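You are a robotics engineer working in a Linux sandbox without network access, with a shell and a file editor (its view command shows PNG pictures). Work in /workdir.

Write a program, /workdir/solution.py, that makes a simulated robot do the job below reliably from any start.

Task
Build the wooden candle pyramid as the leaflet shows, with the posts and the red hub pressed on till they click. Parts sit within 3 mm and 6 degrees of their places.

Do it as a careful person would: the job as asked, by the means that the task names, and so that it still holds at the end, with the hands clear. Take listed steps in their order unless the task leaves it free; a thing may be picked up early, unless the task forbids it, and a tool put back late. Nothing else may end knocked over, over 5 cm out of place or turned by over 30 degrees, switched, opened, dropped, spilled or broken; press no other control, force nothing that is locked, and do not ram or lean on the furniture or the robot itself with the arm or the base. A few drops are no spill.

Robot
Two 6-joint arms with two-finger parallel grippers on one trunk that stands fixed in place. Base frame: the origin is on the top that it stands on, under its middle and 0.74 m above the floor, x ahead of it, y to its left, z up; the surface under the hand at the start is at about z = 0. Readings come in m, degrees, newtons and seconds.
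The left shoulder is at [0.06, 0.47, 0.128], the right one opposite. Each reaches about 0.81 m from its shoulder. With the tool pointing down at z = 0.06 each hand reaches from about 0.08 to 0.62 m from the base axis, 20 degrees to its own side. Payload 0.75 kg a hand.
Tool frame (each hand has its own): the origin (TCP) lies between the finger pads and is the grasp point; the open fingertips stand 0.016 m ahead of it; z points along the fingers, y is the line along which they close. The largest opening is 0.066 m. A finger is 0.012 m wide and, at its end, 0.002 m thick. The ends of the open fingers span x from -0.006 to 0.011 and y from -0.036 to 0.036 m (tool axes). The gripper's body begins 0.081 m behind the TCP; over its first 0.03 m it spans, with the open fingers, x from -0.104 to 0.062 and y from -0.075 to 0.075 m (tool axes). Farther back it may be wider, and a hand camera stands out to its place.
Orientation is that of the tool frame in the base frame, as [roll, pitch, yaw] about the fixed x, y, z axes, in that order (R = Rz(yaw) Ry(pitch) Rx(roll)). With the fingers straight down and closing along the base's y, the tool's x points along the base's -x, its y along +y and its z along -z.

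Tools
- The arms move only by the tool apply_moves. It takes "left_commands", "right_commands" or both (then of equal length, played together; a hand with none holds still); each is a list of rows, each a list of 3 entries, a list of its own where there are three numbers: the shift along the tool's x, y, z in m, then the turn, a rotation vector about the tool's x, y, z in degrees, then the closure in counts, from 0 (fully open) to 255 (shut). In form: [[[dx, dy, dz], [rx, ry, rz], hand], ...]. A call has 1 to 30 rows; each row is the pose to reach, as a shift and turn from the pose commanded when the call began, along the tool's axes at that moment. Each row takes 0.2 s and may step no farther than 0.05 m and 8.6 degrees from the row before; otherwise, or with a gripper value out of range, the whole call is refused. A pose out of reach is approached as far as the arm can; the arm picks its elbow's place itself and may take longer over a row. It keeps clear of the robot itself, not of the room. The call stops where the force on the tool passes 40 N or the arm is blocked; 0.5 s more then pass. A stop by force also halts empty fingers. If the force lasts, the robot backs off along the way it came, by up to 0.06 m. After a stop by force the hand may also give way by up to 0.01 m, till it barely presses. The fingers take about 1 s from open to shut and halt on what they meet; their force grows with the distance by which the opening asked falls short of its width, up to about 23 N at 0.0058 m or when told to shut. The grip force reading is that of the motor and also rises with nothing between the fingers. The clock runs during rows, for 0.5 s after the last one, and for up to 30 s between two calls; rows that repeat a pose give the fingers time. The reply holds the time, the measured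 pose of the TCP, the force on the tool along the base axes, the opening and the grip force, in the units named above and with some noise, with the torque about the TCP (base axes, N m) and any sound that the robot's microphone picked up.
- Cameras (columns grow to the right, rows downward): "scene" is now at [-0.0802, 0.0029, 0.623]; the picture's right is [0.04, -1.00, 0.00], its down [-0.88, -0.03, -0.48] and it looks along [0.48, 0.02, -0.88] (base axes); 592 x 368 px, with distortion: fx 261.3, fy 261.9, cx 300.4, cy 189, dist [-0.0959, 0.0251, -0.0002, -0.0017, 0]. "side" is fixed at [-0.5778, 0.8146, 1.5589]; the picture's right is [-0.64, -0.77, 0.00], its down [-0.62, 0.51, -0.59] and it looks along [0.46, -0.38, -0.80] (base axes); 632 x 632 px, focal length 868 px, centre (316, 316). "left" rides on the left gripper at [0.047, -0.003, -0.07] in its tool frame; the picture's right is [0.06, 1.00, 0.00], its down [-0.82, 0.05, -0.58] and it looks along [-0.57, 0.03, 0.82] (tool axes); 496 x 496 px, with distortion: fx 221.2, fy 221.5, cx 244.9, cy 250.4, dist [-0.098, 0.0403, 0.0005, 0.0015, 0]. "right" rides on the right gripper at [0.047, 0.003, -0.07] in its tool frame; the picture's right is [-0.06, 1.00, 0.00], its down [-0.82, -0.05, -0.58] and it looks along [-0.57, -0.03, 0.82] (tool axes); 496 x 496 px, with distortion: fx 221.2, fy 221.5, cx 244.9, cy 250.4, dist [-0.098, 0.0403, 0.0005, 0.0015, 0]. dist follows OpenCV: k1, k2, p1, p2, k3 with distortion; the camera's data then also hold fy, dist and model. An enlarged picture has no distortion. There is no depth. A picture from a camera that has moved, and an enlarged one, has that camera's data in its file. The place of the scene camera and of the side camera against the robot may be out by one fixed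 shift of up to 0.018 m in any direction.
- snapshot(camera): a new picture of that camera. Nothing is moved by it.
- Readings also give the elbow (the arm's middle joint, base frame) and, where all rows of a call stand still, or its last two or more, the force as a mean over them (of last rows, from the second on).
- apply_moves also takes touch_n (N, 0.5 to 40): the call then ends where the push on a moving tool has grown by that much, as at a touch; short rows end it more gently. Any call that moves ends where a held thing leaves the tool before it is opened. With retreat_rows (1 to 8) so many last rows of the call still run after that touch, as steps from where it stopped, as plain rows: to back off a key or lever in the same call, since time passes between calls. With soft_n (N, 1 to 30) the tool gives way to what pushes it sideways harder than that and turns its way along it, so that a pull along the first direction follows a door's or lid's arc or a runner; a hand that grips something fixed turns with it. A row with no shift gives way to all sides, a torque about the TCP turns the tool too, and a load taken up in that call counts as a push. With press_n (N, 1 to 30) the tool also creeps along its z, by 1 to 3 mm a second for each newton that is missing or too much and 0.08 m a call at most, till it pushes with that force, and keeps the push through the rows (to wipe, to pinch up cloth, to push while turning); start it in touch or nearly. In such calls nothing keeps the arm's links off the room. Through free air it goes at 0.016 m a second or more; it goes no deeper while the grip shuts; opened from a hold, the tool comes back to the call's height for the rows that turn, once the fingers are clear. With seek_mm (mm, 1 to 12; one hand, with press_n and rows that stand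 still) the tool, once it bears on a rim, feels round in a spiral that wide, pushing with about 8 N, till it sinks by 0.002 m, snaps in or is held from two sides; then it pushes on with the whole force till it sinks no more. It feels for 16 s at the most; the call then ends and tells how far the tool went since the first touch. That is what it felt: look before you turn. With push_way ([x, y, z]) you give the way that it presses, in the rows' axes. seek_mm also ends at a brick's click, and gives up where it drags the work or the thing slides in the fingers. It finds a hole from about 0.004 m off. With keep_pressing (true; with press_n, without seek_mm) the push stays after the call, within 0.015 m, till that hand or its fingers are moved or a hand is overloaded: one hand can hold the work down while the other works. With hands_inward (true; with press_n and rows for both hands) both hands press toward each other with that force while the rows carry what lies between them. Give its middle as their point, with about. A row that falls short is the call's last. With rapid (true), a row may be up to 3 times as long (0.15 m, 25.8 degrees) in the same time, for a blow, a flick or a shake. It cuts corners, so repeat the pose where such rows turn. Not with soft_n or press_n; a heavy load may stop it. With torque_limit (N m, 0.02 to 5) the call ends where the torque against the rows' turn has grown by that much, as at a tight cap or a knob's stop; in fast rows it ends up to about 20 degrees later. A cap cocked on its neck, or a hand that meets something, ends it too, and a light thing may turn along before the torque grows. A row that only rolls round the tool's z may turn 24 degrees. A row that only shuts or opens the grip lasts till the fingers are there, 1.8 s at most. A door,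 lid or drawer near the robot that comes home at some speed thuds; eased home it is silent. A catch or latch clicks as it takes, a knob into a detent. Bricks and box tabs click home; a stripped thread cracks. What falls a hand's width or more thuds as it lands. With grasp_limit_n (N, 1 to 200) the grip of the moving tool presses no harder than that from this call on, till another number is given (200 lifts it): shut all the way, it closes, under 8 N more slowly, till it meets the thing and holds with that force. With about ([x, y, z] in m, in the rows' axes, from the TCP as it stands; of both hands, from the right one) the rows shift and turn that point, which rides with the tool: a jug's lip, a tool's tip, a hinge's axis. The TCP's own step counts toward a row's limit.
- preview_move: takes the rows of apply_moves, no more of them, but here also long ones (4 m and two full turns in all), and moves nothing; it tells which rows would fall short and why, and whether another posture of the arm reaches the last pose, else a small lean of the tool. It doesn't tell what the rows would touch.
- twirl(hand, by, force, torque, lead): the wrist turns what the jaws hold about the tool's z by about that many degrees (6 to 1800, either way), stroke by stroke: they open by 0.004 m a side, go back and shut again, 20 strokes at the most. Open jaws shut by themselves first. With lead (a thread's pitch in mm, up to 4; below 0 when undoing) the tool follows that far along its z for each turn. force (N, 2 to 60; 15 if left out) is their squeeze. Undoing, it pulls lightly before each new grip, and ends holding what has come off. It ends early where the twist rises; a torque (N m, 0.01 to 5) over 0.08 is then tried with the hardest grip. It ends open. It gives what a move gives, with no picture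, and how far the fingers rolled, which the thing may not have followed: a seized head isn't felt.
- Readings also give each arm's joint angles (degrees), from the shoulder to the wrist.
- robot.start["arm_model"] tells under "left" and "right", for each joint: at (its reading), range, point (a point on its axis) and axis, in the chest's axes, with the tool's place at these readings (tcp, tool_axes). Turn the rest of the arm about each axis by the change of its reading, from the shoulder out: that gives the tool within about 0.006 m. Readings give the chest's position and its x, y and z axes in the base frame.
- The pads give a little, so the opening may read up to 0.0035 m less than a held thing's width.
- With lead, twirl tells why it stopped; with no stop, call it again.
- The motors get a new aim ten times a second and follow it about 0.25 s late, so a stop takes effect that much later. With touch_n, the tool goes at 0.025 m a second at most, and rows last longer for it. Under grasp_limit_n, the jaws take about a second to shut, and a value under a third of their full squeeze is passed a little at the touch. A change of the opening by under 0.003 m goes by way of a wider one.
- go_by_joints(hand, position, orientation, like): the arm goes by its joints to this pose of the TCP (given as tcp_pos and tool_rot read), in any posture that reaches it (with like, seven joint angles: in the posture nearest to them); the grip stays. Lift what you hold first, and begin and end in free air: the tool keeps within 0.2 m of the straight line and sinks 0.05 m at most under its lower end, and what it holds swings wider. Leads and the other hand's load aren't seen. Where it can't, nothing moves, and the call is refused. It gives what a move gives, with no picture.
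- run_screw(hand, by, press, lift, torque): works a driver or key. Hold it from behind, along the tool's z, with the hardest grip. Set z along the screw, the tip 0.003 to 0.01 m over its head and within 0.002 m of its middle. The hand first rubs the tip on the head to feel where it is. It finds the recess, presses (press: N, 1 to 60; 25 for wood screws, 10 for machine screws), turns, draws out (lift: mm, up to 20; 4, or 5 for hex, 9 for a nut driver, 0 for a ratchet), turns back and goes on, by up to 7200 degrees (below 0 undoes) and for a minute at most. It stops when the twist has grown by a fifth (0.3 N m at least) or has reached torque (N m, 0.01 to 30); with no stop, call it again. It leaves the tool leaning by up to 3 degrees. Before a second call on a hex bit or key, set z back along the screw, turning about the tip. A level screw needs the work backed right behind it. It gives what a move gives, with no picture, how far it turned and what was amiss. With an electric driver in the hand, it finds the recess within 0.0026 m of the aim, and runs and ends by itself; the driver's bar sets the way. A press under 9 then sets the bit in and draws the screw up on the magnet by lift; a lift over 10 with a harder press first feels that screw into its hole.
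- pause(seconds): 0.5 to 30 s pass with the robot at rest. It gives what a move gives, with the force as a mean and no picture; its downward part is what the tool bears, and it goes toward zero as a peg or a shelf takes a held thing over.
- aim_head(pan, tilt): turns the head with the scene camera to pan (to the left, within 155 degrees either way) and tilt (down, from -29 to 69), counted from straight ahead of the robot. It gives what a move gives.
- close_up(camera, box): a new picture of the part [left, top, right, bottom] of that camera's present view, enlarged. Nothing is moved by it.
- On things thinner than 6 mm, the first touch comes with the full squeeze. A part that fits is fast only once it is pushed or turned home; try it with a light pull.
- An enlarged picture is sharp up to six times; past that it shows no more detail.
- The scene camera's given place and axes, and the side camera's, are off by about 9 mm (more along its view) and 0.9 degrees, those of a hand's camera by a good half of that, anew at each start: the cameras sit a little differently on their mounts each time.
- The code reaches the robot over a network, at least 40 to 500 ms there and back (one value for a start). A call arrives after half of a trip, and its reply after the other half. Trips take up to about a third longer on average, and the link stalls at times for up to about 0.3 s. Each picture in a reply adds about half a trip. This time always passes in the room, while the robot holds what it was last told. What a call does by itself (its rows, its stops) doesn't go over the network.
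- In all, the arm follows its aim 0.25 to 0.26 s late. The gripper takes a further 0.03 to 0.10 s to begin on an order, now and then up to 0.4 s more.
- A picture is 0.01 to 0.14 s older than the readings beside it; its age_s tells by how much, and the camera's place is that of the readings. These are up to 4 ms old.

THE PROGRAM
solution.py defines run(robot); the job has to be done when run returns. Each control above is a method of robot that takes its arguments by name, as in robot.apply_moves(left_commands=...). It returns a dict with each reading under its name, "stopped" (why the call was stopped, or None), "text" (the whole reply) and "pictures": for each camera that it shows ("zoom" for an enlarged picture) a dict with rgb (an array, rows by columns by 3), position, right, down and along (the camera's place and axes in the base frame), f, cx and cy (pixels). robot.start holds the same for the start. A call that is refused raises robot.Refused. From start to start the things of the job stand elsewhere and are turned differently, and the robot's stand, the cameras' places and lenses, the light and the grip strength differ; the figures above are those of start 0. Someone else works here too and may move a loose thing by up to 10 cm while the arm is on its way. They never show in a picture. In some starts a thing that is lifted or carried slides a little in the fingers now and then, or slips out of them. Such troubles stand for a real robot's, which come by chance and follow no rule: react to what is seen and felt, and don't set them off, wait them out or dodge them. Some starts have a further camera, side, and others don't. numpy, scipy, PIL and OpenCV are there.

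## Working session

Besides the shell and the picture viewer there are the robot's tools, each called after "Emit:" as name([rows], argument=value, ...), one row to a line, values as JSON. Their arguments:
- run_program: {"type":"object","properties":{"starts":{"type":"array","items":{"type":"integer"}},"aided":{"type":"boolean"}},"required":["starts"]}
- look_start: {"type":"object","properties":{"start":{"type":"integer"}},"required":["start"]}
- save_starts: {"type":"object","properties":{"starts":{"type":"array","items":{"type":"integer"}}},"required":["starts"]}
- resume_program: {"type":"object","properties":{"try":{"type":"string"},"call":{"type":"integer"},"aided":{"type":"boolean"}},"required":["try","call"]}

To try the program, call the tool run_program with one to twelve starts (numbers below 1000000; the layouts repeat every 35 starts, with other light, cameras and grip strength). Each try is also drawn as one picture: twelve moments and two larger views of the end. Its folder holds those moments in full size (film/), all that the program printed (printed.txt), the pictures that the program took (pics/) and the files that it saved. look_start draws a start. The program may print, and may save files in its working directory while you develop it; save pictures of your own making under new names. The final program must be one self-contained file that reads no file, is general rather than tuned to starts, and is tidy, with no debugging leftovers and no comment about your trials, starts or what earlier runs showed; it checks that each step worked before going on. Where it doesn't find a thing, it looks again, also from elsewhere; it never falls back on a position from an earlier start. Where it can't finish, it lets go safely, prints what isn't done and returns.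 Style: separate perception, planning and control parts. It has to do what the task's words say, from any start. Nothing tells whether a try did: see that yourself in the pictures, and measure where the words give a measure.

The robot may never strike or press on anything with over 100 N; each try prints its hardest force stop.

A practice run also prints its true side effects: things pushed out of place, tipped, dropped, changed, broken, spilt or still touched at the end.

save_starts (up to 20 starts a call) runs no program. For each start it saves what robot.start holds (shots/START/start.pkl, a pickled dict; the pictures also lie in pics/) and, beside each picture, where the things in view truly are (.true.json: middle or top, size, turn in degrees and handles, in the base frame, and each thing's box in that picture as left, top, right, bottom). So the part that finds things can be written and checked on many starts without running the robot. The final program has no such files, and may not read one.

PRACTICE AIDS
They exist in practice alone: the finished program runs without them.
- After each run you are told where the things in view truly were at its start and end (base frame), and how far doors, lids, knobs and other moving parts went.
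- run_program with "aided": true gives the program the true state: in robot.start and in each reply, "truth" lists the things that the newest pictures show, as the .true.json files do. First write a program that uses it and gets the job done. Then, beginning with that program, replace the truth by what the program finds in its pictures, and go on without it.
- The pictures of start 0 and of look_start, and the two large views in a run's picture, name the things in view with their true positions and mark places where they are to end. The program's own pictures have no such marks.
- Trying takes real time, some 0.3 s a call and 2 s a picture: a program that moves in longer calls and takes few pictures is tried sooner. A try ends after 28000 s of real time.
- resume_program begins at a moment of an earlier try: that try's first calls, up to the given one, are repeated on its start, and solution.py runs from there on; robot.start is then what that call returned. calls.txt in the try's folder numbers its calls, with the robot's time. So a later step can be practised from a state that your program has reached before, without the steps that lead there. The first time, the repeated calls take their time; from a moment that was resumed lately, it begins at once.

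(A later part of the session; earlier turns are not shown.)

```bash
cd /workdir; cat src/c_parts.py src/e_arm.py; cat dev/f.sh; ls; ls runs 2>/dev/null | tail -3
```

```text
# ======================================================================================
# The kit. Each part's origin lies in the face on which it rests once it is fitted.
# ======================================================================================

PLATE_TOP, WASHER_TOP, CUP_FLOOR, DISC_TOP, POST_SHOULDER, HUB_SEAT = 16, 19, 18, 8, 105, 140
POST_SPAN, CUP_SPAN, PEG_RING, SLOT_RING = 74, 82, 34, 21
PEG_BEARINGS = (-90, 30, 150)
BLADE_TWIST, RACK_TOP, SHAFT_TOP, VANE_SEAT = 28.6, 20, 152, 17.2
FINGER_TIP = 16


def make_base():
    solid = Solid().turned([(103, 0), (104.8, 1.3), (104.8, 8.4), (103.5, 10.2), (101.6, 10.3, RED),
                            (102.15, 11), (100.6, 12.1, WOOD), (100.3, 14.8), (99.2, 16),
                            (13.75, 16, BRASS), (13.75, 19), (2.93, 19), (2.93, 30), (1.95, 31), (0, 31)], WOOD)
    for side in (-1, 1):
        solid.turned([(3.95, 16), (3.95, 27), (2.75, 28.2), (0, 28.2)], WOOD, (side * POST_SPAN, 0))
        solid.turned([(13.2, 16), (16.8, 18.15), (8.9, 18.3), (8.9, 29.2), (0, 29.2)], BRASS, (0, side * CUP_SPAN))
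    return solid


def make_turntable():
    solid = Solid().turned([(0, 0), (49.4, 0), (50, 0.6), (50, 3.1, RED), (50.3, 4), (50, 4.95, WHITE), (50, 7.1),
                            (49.4, 8), (10.3, 8, WOOD), (10.3, 12), (6, 20.5), (7, 26), (7, 78), (3, 86.1, STEEL),
                            (2.95, 150.6), (1.6, 152), (0, 152)], WHITE)
    for angle in PEG_BEARINGS:
        solid.turned([(2.4, 8), (2.4, 14.8), (1.7, 15.8), (0, 15.8)], BRASS, heading(angle)[:2] * PEG_RING)
    return solid


def make_snowman():
    return Solid().turned([(0, 0), (10.3, 0), (11.5, 2.9), (11.5, 14.5), (10.75, 19), (9.6, 22), (7.1, 24.6, RED),
                           (7.85, 26.2), (6.85, 28.1), (6.2, 28.1, WHITE), (7.85, 31.5), (7.8, 34.5), (7, 37.5),
                           (5.9, 39, BLACK), (9, 39), (9, 40.5), (5.75, 40.5), (6.1, 50), (0, 50)], WHITE)


def make_post():
    return Solid().turned([(0, 0), (11, 0), (11, 14), (6.5, 19), (8.95, 24), (9, 28, RED), (9.75, 29), (9, 30, WOOD),
                           (9.05, 33.5), (6.5, 50), (6.5, 74), (8.95, 82), (8.95, 87, RED), (9.75, 88),
                           (8.95, 89, WOOD), (8.95, 105), (3.95, 105), (3.95, 119.8), (2.85, 121), (0, 121)], WOOD)


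def make_candle():
    return Solid().turned([(0, 0), (6.35, 0), (7, 0.9), (7, 47), (2, 55), (0, 55)], RED)


def make_crossbar():
    solid = Solid().box((-90, 90), (-11, 11), (0, 12), RED)
    for x, radius in ((-POST_SPAN, 4.4), (0, 3.7), (POST_SPAN, 4.4)):
        solid.turned([(radius, 12.02), (0, 12.02)], HOLE, (x, 0))
    return solid


def make_hub():
    solid = Solid().turned([(0, 0), (30, 0), (30, 16), (7.4, 16, BRASS), (7.4, 31.7), (3, 35), (4.5, 39),
                            (1.1, 44), (0, 44)], RED)
    for angle in range(0, 360, 60):
        solid.box((17.55, 24.45), (-2.45, 2.45), (15.95, 16.02), HOLE, spin(angle))
    return solid


def make_vane():
    solid = Solid().box((-5.9, 35.9), (-4.25, 4.25), (0, 10.2), WOOD)
    peg = [(x, y, z) for x in (-1, 1) for y in (-1, 1) for z in (0, -12)]
    tip = [(x * 2.2, y * 1.2, -13.2) for x in (-1, 1) for y in (-1, 1)]
    solid.block(np.vstack([np.array(peg) * (3.15, 2.15, 1), tip]), WOOD)
    blade = shift(z=5) @ pose(rot(X * BLADE_TWIST))
    edge = [(28, 9), (77.6, 20.4), (82.6, 19.6), (94.4, 13), (96.1, 9.7)]
    solid.slab(edge + [(x, -y) for x, y in edge], -1.15, 1.15, WOOD, blade)
    middle = np.array([74.1, 0])
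    for angle in range(0, 360, 72):
        rim = [middle + heading(angle + turn)[:2] * r for turn, r in ((-36, 3.83), (0, 9.25), (36, 3.83))]
        solid.slab([middle] + rim, 1.15, 1.2, RED, blade)
    return solid


def make_rack():
    solid = Solid().box((-20, 20), (-150, 150), (0, RACK_TOP), BROWN)
    for y in range(-125, 126, 50):
        solid.box((-3.5, 3.5), (y - 2.5, y + 2.5), (RACK_TOP - 0.05, RACK_TOP + 0.02), HOLE)
    return solid


def make_leaflet():
    """The card leans back; its origin is the middle of its front edge."""
    return Solid().slab([(0, 0), (195, 0), (151, 262)], -211, 211, PAPER, pose(rot(X * 90)))


@functools.lru_cache(64)
def make_fingers(gap, knuckles=True):
    """The two fingers in the tool's frame."""
    solid = Solid()
    tip = [(x, y, FINGER_TIP) for x in (-3, 7) for y in (0, 1.7)]
    root = [(-19.6, 4.6, -30), (-19.6, 22.4, -30), (16, 5.5, -30), (16, 22.4, -30)]
    knuckle = list(itertools.product((-27, 26), (4, 27), (-31, -81)))
    for side in (-1, 1):
        for corners in (tip + root, knuckle)[:1 + knuckles]:
            solid.block((np.array(corners) + Y * gap / 2) * (1, side, 1), GRIPPER)
    return solid


def make_palm():
    """The gripper's rail, motor and two cameras, in the tool's frame."""
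    solid = Solid().box((-22, 22), (-75, 75), (-114, -81), GRIPPER).box((-30, 24), (-21, 21), (-165, -110), GRIPPER)
    housing = [(-58, -118), (-97, -98), (-114, -124), (-74, -148), (-24, -140), (-24, -120)]
    return solid.box((22, 62), (-11, 11), (-98, -69), GRIPPER).slab(housing, -23, 23, GRIPPER, pose(rot(X * 90)))


def make_links():
    """The arm's links, each in the frame of the joint that moves it."""
    links = ([((-45, 45), (-52, 52), (-55, 25))],
             [((-22, 22), (-52, 52), (-20, 50)), ((-17, 17), (-17, 17), (50, 290)), ((-20, 82), (-50, 50), (268, 322))],
             [((-20, 20), (-50, 50), (-20, 45)), ((-17, 17), (-17, 17), (45, 200))],
             [((-24, 28), (-32, 32), (-100, 16))],
             [((-45, 20), (-24, 24), (-20, 45))])
    return [functools.reduce(lambda solid, box: solid.box(*box, GRIPPER), boxes, Solid()) for boxes in links]


def make_stand():
    """The fixed parts of the robot: the arms' feet and the head's mast."""
    solid = Solid().turned([(48, 0), (48, 60), (28, 60), (28, 125), (0, 125)], GRIPPER)
    solid.box((-24, 24), (-24, 24), (0, 520), GRIPPER, pose(rot(Y * -19.5), (0, 0, 110)))
    for y in (-470, 470):
        solid.turned([(106, 0), (106, 14), (70, 14), (70, 78), (0, 78)], GRIPPER, (60, y))
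        solid.box((-130, 0), (y - 50, y + 50), (0, 50), GRIPPER)
    return solid


def make_room(low, high, walled):
    """What lies beyond the table's edges: a wall, or else a neighbour that is to be left alone."""
    solid = Solid()
    for turn, edge, wall in zip((0, 90, 180, 270), (high[0], high[1], -low[0], -low[1]), walled):
        solid.box((edge, edge + 3000), (-3000, 3000), (-5, 1500 if wall else 5), PAPER, spin(turn))
    return solid


def lying(z, pitch, roll=0.0):
    return pose(rot(Y * pitch) @ rot(X * roll), Z * z)


class Kind:
    """A sort of thing. It looks the same after a turn by its period; a period of 0 means it is round.

    Its rests are the ways in which it stays on a level surface, the usual one first."""

    def __init__(self, name, count, solid, colour, period, rests=(np.eye(4),)):
        self.name, self.count, self.solid, self.colour = name, count, solid, colour
        self.period, self.rests = period, rests
        self.cloud = solid.cloud(max(8, solid.bounds()[1] / 15))

    def yaws(self, rest):
        """The headings in which it looks different enough to be searched for."""
        if self is LEAFLET:
            return range(-30, 31, 3)
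        if tilt_of(rest) < 1 and self.period < 180 or self is BASE:
            return [0]
        return np.arange(0, self.period if self.period == 180 else 360, min(10, 600 / self.solid.bounds()[1]))

    def leans(self, frame):
        """By what angle a thing at this frame is off each of its rests."""
        if self.period < 180:
            return np.array([abs(tilt_of(frame) - tilt_of(rest)) for rest in self.rests])
        return np.array([angle_between(frame[2, :3], rest[2, :3]) for rest in self.rests])

    def lowest(self, frame):
        return carry(frame, self.cloud)[:, 2].min()

    def landed(self, frame):
        """A frame turned like this one, with the thing's middle over the origin and its lowest point on the table."""
        turned = pose(frame[:3, :3])
        return moved(turned, -np.r_[carry(turned, self.solid.bounds()[0])[:2], self.lowest(turned)])


UPRIGHT = np.eye(4)
LEAFLET = Kind('leaflet', 1, make_leaflet(), PAPER, 360)
BASE = Kind('base', 1, make_base(), WOOD, 180)
RACK = Kind('rack', 1, make_rack(), BROWN, 180)
TURNTABLE = Kind('turntable', 1, make_turntable(), WHITE, 120, (UPRIGHT, lying(50, 108.5)))
CROSSBAR = Kind('crossbar', 1, make_crossbar(), RED, 180, (UPRIGHT, lying(11, 0, 90)))
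HUB = Kind('hub', 1, make_hub(), RED, 60, (UPRIGHT, lying(30, 90), lying(32.4, 134)))
VANE = Kind('vane', 6, make_vane(), WOOD, 360, (lying(13, 9.7, -31.5), lying(5.5, -7.7, -79), lying(13, 3.8, 158)))
POST = Kind('post', 2, make_post(), WOOD, 0, (UPRIGHT, lying(11.3, 91.2)))
SNOWMAN = Kind('snowman', 3, make_snowman(), WHITE, 0, (UPRIGHT, lying(12.8, 95.5)))
CANDLE = Kind('candle', 2, make_candle(), RED, 0, (UPRIGHT, lying(7, 90)))
KINDS = (LEAFLET, BASE, RACK, TURNTABLE, CROSSBAR, HUB, VANE, POST, SNOWMAN, CANDLE)
RIDERS = (SNOWMAN, VANE)
RACK_SEATS = [shift(y=y) @ spin(yaw) @ lying(RACK_TOP + 1, 4) for y in range(-125, 126, 50) for yaw in (0, 180)]
PALM, LINKS, STAND = make_palm(), make_links(), make_stand()

# The leaflet's steps after the base: which kind goes onto which, and where.
STEPS = ((TURNTABLE, BASE, [shift(z=WASHER_TOP)]),
         (SNOWMAN, TURNTABLE, [spin(angle) @ shift(PEG_RING, 0, DISC_TOP) for angle in PEG_BEARINGS]),
         (POST, BASE, [shift(x, 0, PLATE_TOP) for x in (-POST_SPAN, POST_SPAN)]),
         (CANDLE, BASE, [shift(0, y, CUP_FLOOR) for y in (-CUP_SPAN, CUP_SPAN)]),
         (CROSSBAR, BASE, [shift(z=PLATE_TOP + POST_SHOULDER)]),
         (HUB, TURNTABLE, [shift(z=HUB_SEAT)]),
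         (VANE, HUB, [spin(angle) @ shift(SLOT_RING, 0, VANE_SEAT) for angle in range(0, 360, 60)]))


# ======================================================================================
# The arms' kinematics
# ======================================================================================

SIDES = {'left': 1, 'right': -1}
ELBOW = np.array([59.55, 0, 300])
FOREARM, WRIST_TO_TCP = 300, 199.8
JOINT_AXES = (Z, Y, Y, Z, Y, Z)
JOINT_LEVERS = np.array([9, 9, 6, 3.5, 3.5, 2])
JOINT_RANGE = np.array([(-170, 170), (-100, 68), (16, 170), (-170, 170), (8, 122), (-170, 170)])


class Kinematics:
    """One arm. Its joints turn about z, y, y, z, y, z; with all at zero it points straight up."""

    def __init__(self, side):
        self.shoulder = np.array([60, 470 * side, 128.0])
        self.links = np.array([shift(*link) for link in (self.shoulder, 0 * Z, ELBOW, FOREARM * Z, 0 * Z, 0 * Z)])
        self.turns = np.array([np.pad(skew(axis), (0, 1)) for axis in JOINT_AXES])

    def frames(self, joints):
        """The frame after each joint, and last the tool's; for one posture or an array of them."""
        angles = np.radians(joints)[..., None, None]
        steps = self.links + np.sin(angles) * self.turns + (1 - np.cos(angles)) * (self.turns @ self.turns)
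        frames = list(itertools.accumulate(np.moveaxis(steps, -3, 0), np.matmul))
        return frames + [frames[-1] @ shift(z=WRIST_TO_TCP)]

    def forward(self, joints):
        return self.frames(joints)[-1]

    def jacobian(self, joints):
        """The tool's step, in its own axes, for a degree of each joint."""
        *frames, tool = self.frames(joints)
        axes = np.array([frame[:3, :3] @ axis for frame, axis in zip(frames, JOINT_AXES)])
        levers = tool[:3, 3] - np.array([frame[:3, 3] for frame in frames])
        return np.c_[np.radians(np.cross(axes, levers)) @ tool[:3, :3], axes @ tool[:3, :3]].T

    def solve(self, tool, strict=True):
        """The joints for a tool pose, elbow up and wrist bent down. Too far gives None, or else the nearest."""
        wrist = tool[:3, 3] - WRIST_TO_TCP * tool[:3, 2] - self.shoulder
        out, upper = np.hypot(wrist[0], wrist[1]), norm(ELBOW)
        cosine = (out ** 2 + wrist[2] ** 2 - upper ** 2 - FOREARM ** 2) / (2 * upper * FOREARM)
        if abs(cosine) > 1 and strict:
            return None
        cosine = min(max(cosine, -1), 1)
        bend, offset = np.arccos(cosine), np.arctan2(ELBOW[0], ELBOW[2])
        lean = np.arctan2(out, wrist[2]) - np.arctan2(FOREARM * np.sin(bend), upper + FOREARM * cosine)
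        swing, lean, bend = bearing(wrist), np.degrees(lean - offset), np.degrees(bend + offset)
        rest = (rot(Z * swing) @ rot(Y * (lean + bend))).T @ tool[:3, :3]
        roll, nod, twist = bearing(rest[:, 2]), angle_between(rest[:, 2], Z), bearing((-rest[2, 0], rest[2, 1]))
        if nod < 20 and abs(roll) > 120:
            roll, nod, twist = wrap(roll + 180), -nod, wrap(twist + 180)
        return np.array([swing, lean, bend, roll, nod, twist])


def wrist_radius(joints):
    """How far out the wrist is from the axis about which the arm swings."""
    lean, bend = np.radians(joints[1:3])
    return ELBOW[0] * np.cos(lean) + ELBOW[2] * np.sin(lean) + FOREARM * np.sin(lean + bend)


def is_sound(joints):
    """Whether there is such a posture, within the joints' ranges and away from the singular ones."""
    return joints is not None and (joints == joints.clip(*JOINT_RANGE.T)).all() and wrist_radius(joints) > 35


def aimed(yaw, pitch=0.0, roll=0.0):
    """A tool orientation: fingers down, leaning by pitch toward yaw, with the camera behind them."""
    return rot(Z * yaw) @ rot(Y * (180 - pitch)) @ rot(X * roll)
f () 
{ 
    grep -v "presence" runs/${RUN:-028}_start$1/log.txt | grep -n "" | awk -F: -v a="$2" -v b="$3" '{split($2,x,"|"); c=substr(x[1],2)+0; if (c>=a && c<=b) print}' | cut -d: -f2- | cut -c1-${4:-190}
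}
bak
build.sh
data
dev
pics
runs
shots
solution.py
src
start0
030_start50
030_start51
030_start52
```

```bash
cd /workdir; cat dev/trace.py | head -150; grep -n "Setback\|PICK\|FIT " runs/030_start44/log.txt | cut -c1-200 | head -80
```

```text
# ---------------------------------------------------------------- development tracing (not in the final file)
import os, time, traceback, pickle
np.set_printoptions(precision=2, suppress=True, linewidth=220)
LOG = open('log.txt', 'w'); T00 = time.time(); ST = dict(call=0, fit=0, t=0.0, truth=[]); CPU = collections.Counter()
def log(*a): print(f'[{ST["call"]}|{ST["t"]:.0f}]', *a, file=LOG, flush=True)
def patch(cls, name):
    def deco(f):
        old = getattr(cls, name)
        def new(self, *a, **k): return f(old, self, *a, **k)
        setattr(cls, name, new)
    return deco
def timed(cls, name):
    @patch(cls, name)
    def _(old, self, *a, **k):
        t = time.process_time()
        try: return old(self, *a, **k)
        finally: CPU[name] += time.process_time() - t
def pz(f): return f'{f[:3,3].round(1)} yaw {yaw_of(f):.0f} tilt {tilt_of(f):.1f}'
@patch(Rig, 'call')
def _(old, self, name, **k):
    r = old(self, name, **k); ST['call'] += 1; ST['t'] = r.get('time', ST['t'])
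    if r.get('truth'): ST['truth'] = r['truth']
    extra = [l for l in r['text'].split('\n') if l and not l.startswith(('left', 'right', 'time', 'chest', 'head')) and 'stops so far' not in l]
    if extra and name != 'close_up': log('  TEXT', extra, r.get('stopped'))
    return r
FITS = []
@patch(Eyes, 'fit')
def _(old, self, camera, view, body, change=np.eye(4)):
    prior = self.belief.between(camera, body)[0]; f = old(self, camera, view, body, change); FITS.append((f, difference(prior, f.frame))); return f
@patch(Eyes, 'measure')
def _(old, self, camera, view, body, *a):
    FITS.clear(); ok = old(self, camera, view, body, *a); ST['fit'] += 1
    f, d = max(FITS, key=lambda e: e[0].merit())
    log(f'  fit {ST["fit"]} {camera.name} {body.kind.name} {"ok" if ok else "FAIL"} sup', '/'.join(f'{e[0].support:.2f}' for e in FITS), f'n {f.count:.0f} sur {f.surprise:.1f}', d)
    os.makedirs('fits', exist_ok=True); im = view.rgb.copy()
    for p in Outline(view, body.kind.solid, f.frame, self.others(camera, body), count=400).pixels:
        cv2.circle(im, tuple(np.round(p * 16).astype(int)), 10, (0, 255, 255), -1, cv2.LINE_AA, 4)
    cv2.putText(im, f'{body.kind.name} {f.support:.2f}', (4, 44), 0, 0.6, (255, 255, 0), 2)
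    cv2.imwrite(f'fits/{ST["fit"]:03d}.jpg', im[:, :, ::-1], [1, 85])
    return ok
@patch(Eyes, 'measure_turning')
def _(old, self, camera, view, body):
    y = yaw_of(body.world()); ok = old(self, camera, view, body); log(f'  turned {body.kind.name} by {wrap(yaw_of(body.world()) - y):.1f} lead {ST["lead"]:.0f}'); return ok
@patch(Eyes, 'find_mount')
def _(old, self, hand):
    ok = old(self, hand); log('mount', hand.name, ok, difference(np.eye(4), hand.camera.frame)); return ok
def state(hand): return f'F {hand.read("ft_force")} gap {hand.gap} q {hand.arm.joints.round(0)}'
@patch(Worker, 'travel')
def _(old, self, hand, joints, *a):
    sp = self.planner.roadway(hand); log(f'travel {hand.name} to', hand.kinematics.forward(joints)[:3, 3].round(), joints.round(), f'room {sp.room(hand.joints()):.1f} {sp.room(joints):.1f}')
    return old(self, hand, joints, *a)
@patch(Worker, 'pick')
def _(old, self, move):
    g = move.grip; log(f'===== PICK {move.part.kind.name} {move.hand.name} cost {move.cost:.1f} grip {HANDLING[move.part.kind].grips.index(g)} spare {g.spare} at', pz(move.part.world()), 'spot' if move.spot is not None else '')
    old(self, move); log('  in hand', difference(move.hold, inverse(move.part.frame)), state(move.hand))
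@patch(Worker, 'reach_for')
def _(old, self, move):
    old(self, move); log('  grasp miss', difference(move.part.world() @ move.hold, move.hand.world()), state(move.hand))
@patch(Worker, 'crank')
def _(old, self, move): log('===== CRANK', move.hand.name); old(self, move)
@patch(Worker, 'fit')
def _(old, self, hand, seat, frame): log('----- FIT', seat.kind.name, hand.name, pz(frame)); old(self, hand, seat, frame)
@patch(Worker, 'set_down')
def _(old, self, hand, frame): log('----- SET DOWN', hand.load.kind.name, pz(frame)); ST['seat'] = None; old(self, hand, frame)
@patch(Worker, 'line_up')
def _(old, self, hand, seat, offset, run_up):
    n = ST['call']; ST['seat'] = seat; old(self, hand, seat, offset, run_up); log(f'  lined up in {ST["call"] - n - 1}', self.miss(hand, seat, offset), 'aside', (offset @ rot(Z * hand.arm.joints[0]))[:2])
@patch(Worker, 'watch_from_aside')
def _(old, self, hand, seat):
    m = self.miss(hand, seat); FITS.clear(); old(self, hand, seat); log('  head says', (self.miss(hand, seat) - m)[:5], ' '.join(f'{f.support:.2f}/{f.count:.0f}' for f, _ in FITS))
@patch(Dial, 'read')
def _(old, self, seats):
    r = old(self, seats); ST['lead'] = r[1]; return r
@patch(Hand, 'stroke')
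def _(old, self, way, *a):
    old(self, way, *a)
    if self.load: log(f'  stroke {way[2]:.1f}', JOB.worker.miss(self, ST['seat']) if ST.get('seat') and ST['seat'].kind is self.load.kind else '', state(self))
@patch(Hand, 'glide')
def _(old, self, tool, *a):
    old(self, tool, *a)
    if self.load: log('  glide off by', difference(shift(*tool[:3, 3]), shift(*self.world()[:3, 3]))[:3] @ rot(Z * self.arm.joints[0]), JOB.worker.miss(self, ST['seat']) if ST.get('seat') and ST['seat'].kind is self.load.kind else '', state(self))
@patch(Hand, 'approach')
def _(old, self, tool, way, keep=False):
    old(self, tool, way, keep)
    if self.load: log('    approach off by', (self.world()[:3, 3] - tool[:3, 3]) @ rot(Z * self.arm.joints[0]), 'joints', self.arm.joints - self.motor_joints(tool), 'drag', self.drag, 'keep' if np.any(keep) else '')
@patch(Worker, 'look_back')
def _(old, self, hand, part):
    ST['seat'] = None; old(self, hand, part); seat = [s for s in self.scene.seats if s.part is part]
    log('  LEFT', part.kind.name, 'seated ' + str(difference(seat[0].nearest(part.world()), part.world())) if seat else 'loose ' + pz(part.world()))
    near = [t for t in ST['truth'] if part.kind.name in t['name']]
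    if near:
        t = min(near, key=lambda t: norm(np.array(t['centre']) * 1000 - carry(part.world(), part.kind.solid.bounds()[0]))); log('  TRUTH', np.array(t['centre']) * 1000, t['yaw'], t['tilt'], 'believed', pz(part.world()))
@patch(Planner, 'swing')
def _(old, self, *a):
    r = old(self, *a); log(f'  swing gain {r[0]:.0f} by {5 * len(r[1])}'); return r
@patch(Scene, 'forget')
def _(old, self, thing): log('  FORGET', thing.kind.name, pz(thing.world())); old(self, thing)
@patch(Survey, 'confirm')
def _(old, self, camera, thing, rivals):
    ok = old(self, camera, thing, rivals)
    if ok: log('  FOUND', thing.kind.name, pz(thing.world()))
    return ok
PRES = []
@patch(Survey, 'presence')
def _(old, self, camera, view, thing, *a):
    p = old(self, camera, view, thing, *a); PRES.append(f'{thing.kind.name[:3]} {p:.2f}')
    if a: log('  in seat?', PRES[-1])
    return p
@patch(Survey, 'doubts')
def _(old, self):
    PRES.clear(); r = old(self); log('  presence', ', '.join(PRES), 'DOUBTS' if r else '', *[t.kind.name for t in r]); return r
@patch(Setback, '__init__')
def _(old, self, *a): log('!!!!! SETBACK', *a); old(self, *a)
@patch(Job, 'prepare')
def _(old, self):
    old(self); log('prepared; lost', [t.kind.name for t in self.scene.lost()], 'offsets', *(h.arm.offsets for h in self.hands), 'table', self.scene.table)
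    for t in ST['truth']:
        if 'base' in t['name']: log('  base error', self.scene.one(BASE).world()[:2, 3] - np.array(t['centre'][:2]) * 1000)
for c, n in ((Planner, 'next_move'), (Planner, 'spot_for'), (Planner, 'seat_for'), (Space, 'route'), (Eyes, 'measure'), (Eyes, 'measure_turning'), (Survey, 'search')): timed(c, n)
def run(robot):
    global JOB
    try:
        JOB = Job(robot); JOB.run()
    except Exception:
        log('CRASH', traceback.format_exc()); raise
    finally:
        log('END free', [s.kind.name for s in JOB.scene.free()], 'real', round(time.time() - T00), 'cpu', round(time.process_time()), {k: round(v) for k, v in CPU.items()})
63:[51|98] ===== PICK turntable right cost 1.0 grip 0 spare False at [ 539.5 -149.6    0. ] yaw -49 tilt 0.0 
72:[61|118] ----- FIT turntable right [347.   25.1  16.3] yaw -16 tilt 0.3
109:[91|162] ===== PICK snowman right cost 4.0 grip 2 spare False at [187.7 113.8   0. ] yaw 0 tilt 0.0 
117:[100|181] ----- FIT snowman right [337.4  -7.7  25.4] yaw 14 tilt 0.3
150:[122|222] ===== PICK snowman right cost 5.5 grip 2 spare False at [ 524.5 -356.4   -0. ] yaw 0 tilt 0.0 
158:[131|246] ----- FIT snowman right [322.7  48.5  24.9] yaw -59 tilt 0.4
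179:[146|277] ===== PICK snowman right cost 8.7 grip 3 spare False at [ 239.1 -257.9    0. ] yaw 0 tilt 0.0 
187:[156|306] ----- FIT snowman right [379.8  35.4  25.2] yaw 2 tilt 0.4
222:[181|354] ===== PICK post right cost 0.1 grip 1 spare False at [ 526.9 -317.5   -0. ] yaw 0 tilt 0.0 
230:[190|376] ----- FIT post right [346.1 -48.8  14. ] yaw 44 tilt 0.4
248:[204|397] ===== PICK post right cost 8.1 grip 1 spare False at [ 354.3 -254.    -0. ] yaw 0 tilt 0.0 spot
252:[206|403] ===== PICK post right cost 8.3 grip 1 spare False at [ 354.3 -254.    -0. ] yaw 0 tilt 0.0 spot
270:[225|444] ===== PICK post left cost 0.2 grip 1 spare False at [194.7 -14.9  -2.6] yaw -0 tilt 0.4 
278:[235|464] ----- FIT post left [348.8  98.9  13.8] yaw 29 tilt 0.3
296:[249|491] ===== PICK candle right cost 0.7 grip 1 spare False at [ 355.7 -114.5   -0. ] yaw -2 tilt 0.0 
304:[259|507] ----- FIT candle right [265.1  26.1  15.9] yaw 14 tilt 0.3
321:[272|526] ===== PICK candle right cost 3.5 grip 1 spare False at [ 400.1 -310.3   -0. ] yaw 4 tilt 0.0 
329:[281|546] ----- FIT candle right [429.2  23.8  16.7] yaw 104 tilt 0.3
384:[322|610] ----- FIT candle right [429.5  24.2  16.8] yaw 119 tilt 0.3
486:[398|722] ----- FIT candle right [429.6  24.3  16.8] yaw 134 tilt 0.3
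589:[475|839] ----- FIT candle right [429.7  25.1  16.9] yaw 119 tilt 0.3
649:[522|910] ===== PICK crossbar left cost 4.3 grip 3 spare False at [157.8 212.3  -0. ] yaw 24 tilt 0.0 
657:[531|928] ----- FIT crossbar left [347.1  26.2 119.4] yaw 89 tilt 0.3
685:[553|967] ===== PICK hub right cost 2.0 grip 1 spare False at [ 262.  -422.9   -0. ] yaw -16 tilt 0.0 
693:[562|984] ----- FIT hub right [347.5  25.7 157.6] yaw -72 tilt 0.3
750:[602|1064] ===== PICK vane left cost 4.7 grip 0 spare False at [549.7 306.   12.7] yaw 174 tilt 33.6 
758:[611|1079] ----- FIT vane left [339.9  46.5 174.8] yaw 110 tilt 0.4
783:[629|1109] ===== PICK vane left cost 5.9 grip 0 spare False at [406.  292.5  20.9] yaw -179 tilt 3.7 
791:[638|1129] ----- FIT vane left [329.9  37.1 175.3] yaw 145 tilt 0.5
813:[653|1157] ===== PICK vane left cost 13.8 grip 6 spare True at [469.  470.9  13. ] yaw 28 tilt 34.2 spot
831:[672|1206] ===== PICK vane right cost 5.1 grip 1 spare False at [104.4 163.4  11.3] yaw -88 tilt 32.5 
839:[682|1224] ----- FIT vane right [346.4   3.9 175.3] yaw -91 tilt 0.5
938:[746|1335] ----- FIT vane right [328.2  16.1 175.2] yaw -151 tilt 0.2
982:[775|1390] ===== PICK vane left cost 15.7 grip 54 spare True at [446.7 198.1  12.9] yaw 49 tilt 34.2 spot
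999:[794|1429] ===== PICK vane left cost 4.7 grip 1 spare False at [216.9 248.3  13.5] yaw -118 tilt 32.8 
1007:[803|1453] ----- FIT vane left [328.2  36.8 174.9] yaw 151 tilt 0.4
1028:[817|1480] ===== PICK vane left cost 15.9 grip 32 spare True at [509.5 123.5  12.8] yaw -77 tilt 34.3 spot
1046:[839|1536] ===== PICK vane right cost 6.2 grip 1 spare False at [ 172.2 -112.3   11.6] yaw -58 tilt 32.3 
1054:[848|1552] ----- FIT vane right [326.1  20.8 175.3] yaw -170 tilt 0.3
1077:[864|1590] ===== PICK vane left cost 19.1 grip 228 spare True at [117.8 308.6  13. ] yaw 46 tilt 32.4 spot
1095:[885|1638] ===== PICK vane right cost 6.1 grip 1 spare False at [ 81.7 201.6  11.9] yaw -118 tilt 32.6 
1103:[895|1657] ----- FIT vane right [340.5   6.2 175.4] yaw -109 tilt 0.4
1199:[956|1771] ----- FIT vane right [340.7   6.5 175. ] yaw -110 tilt 0.3
1303:[1025|1894] ----- FIT vane right [340.6   6.  174.8] yaw -109 tilt 0.3
1407:[1094|2018] ----- FIT vane right [340.6   6.4 174.8] yaw -109 tilt 0.3
```

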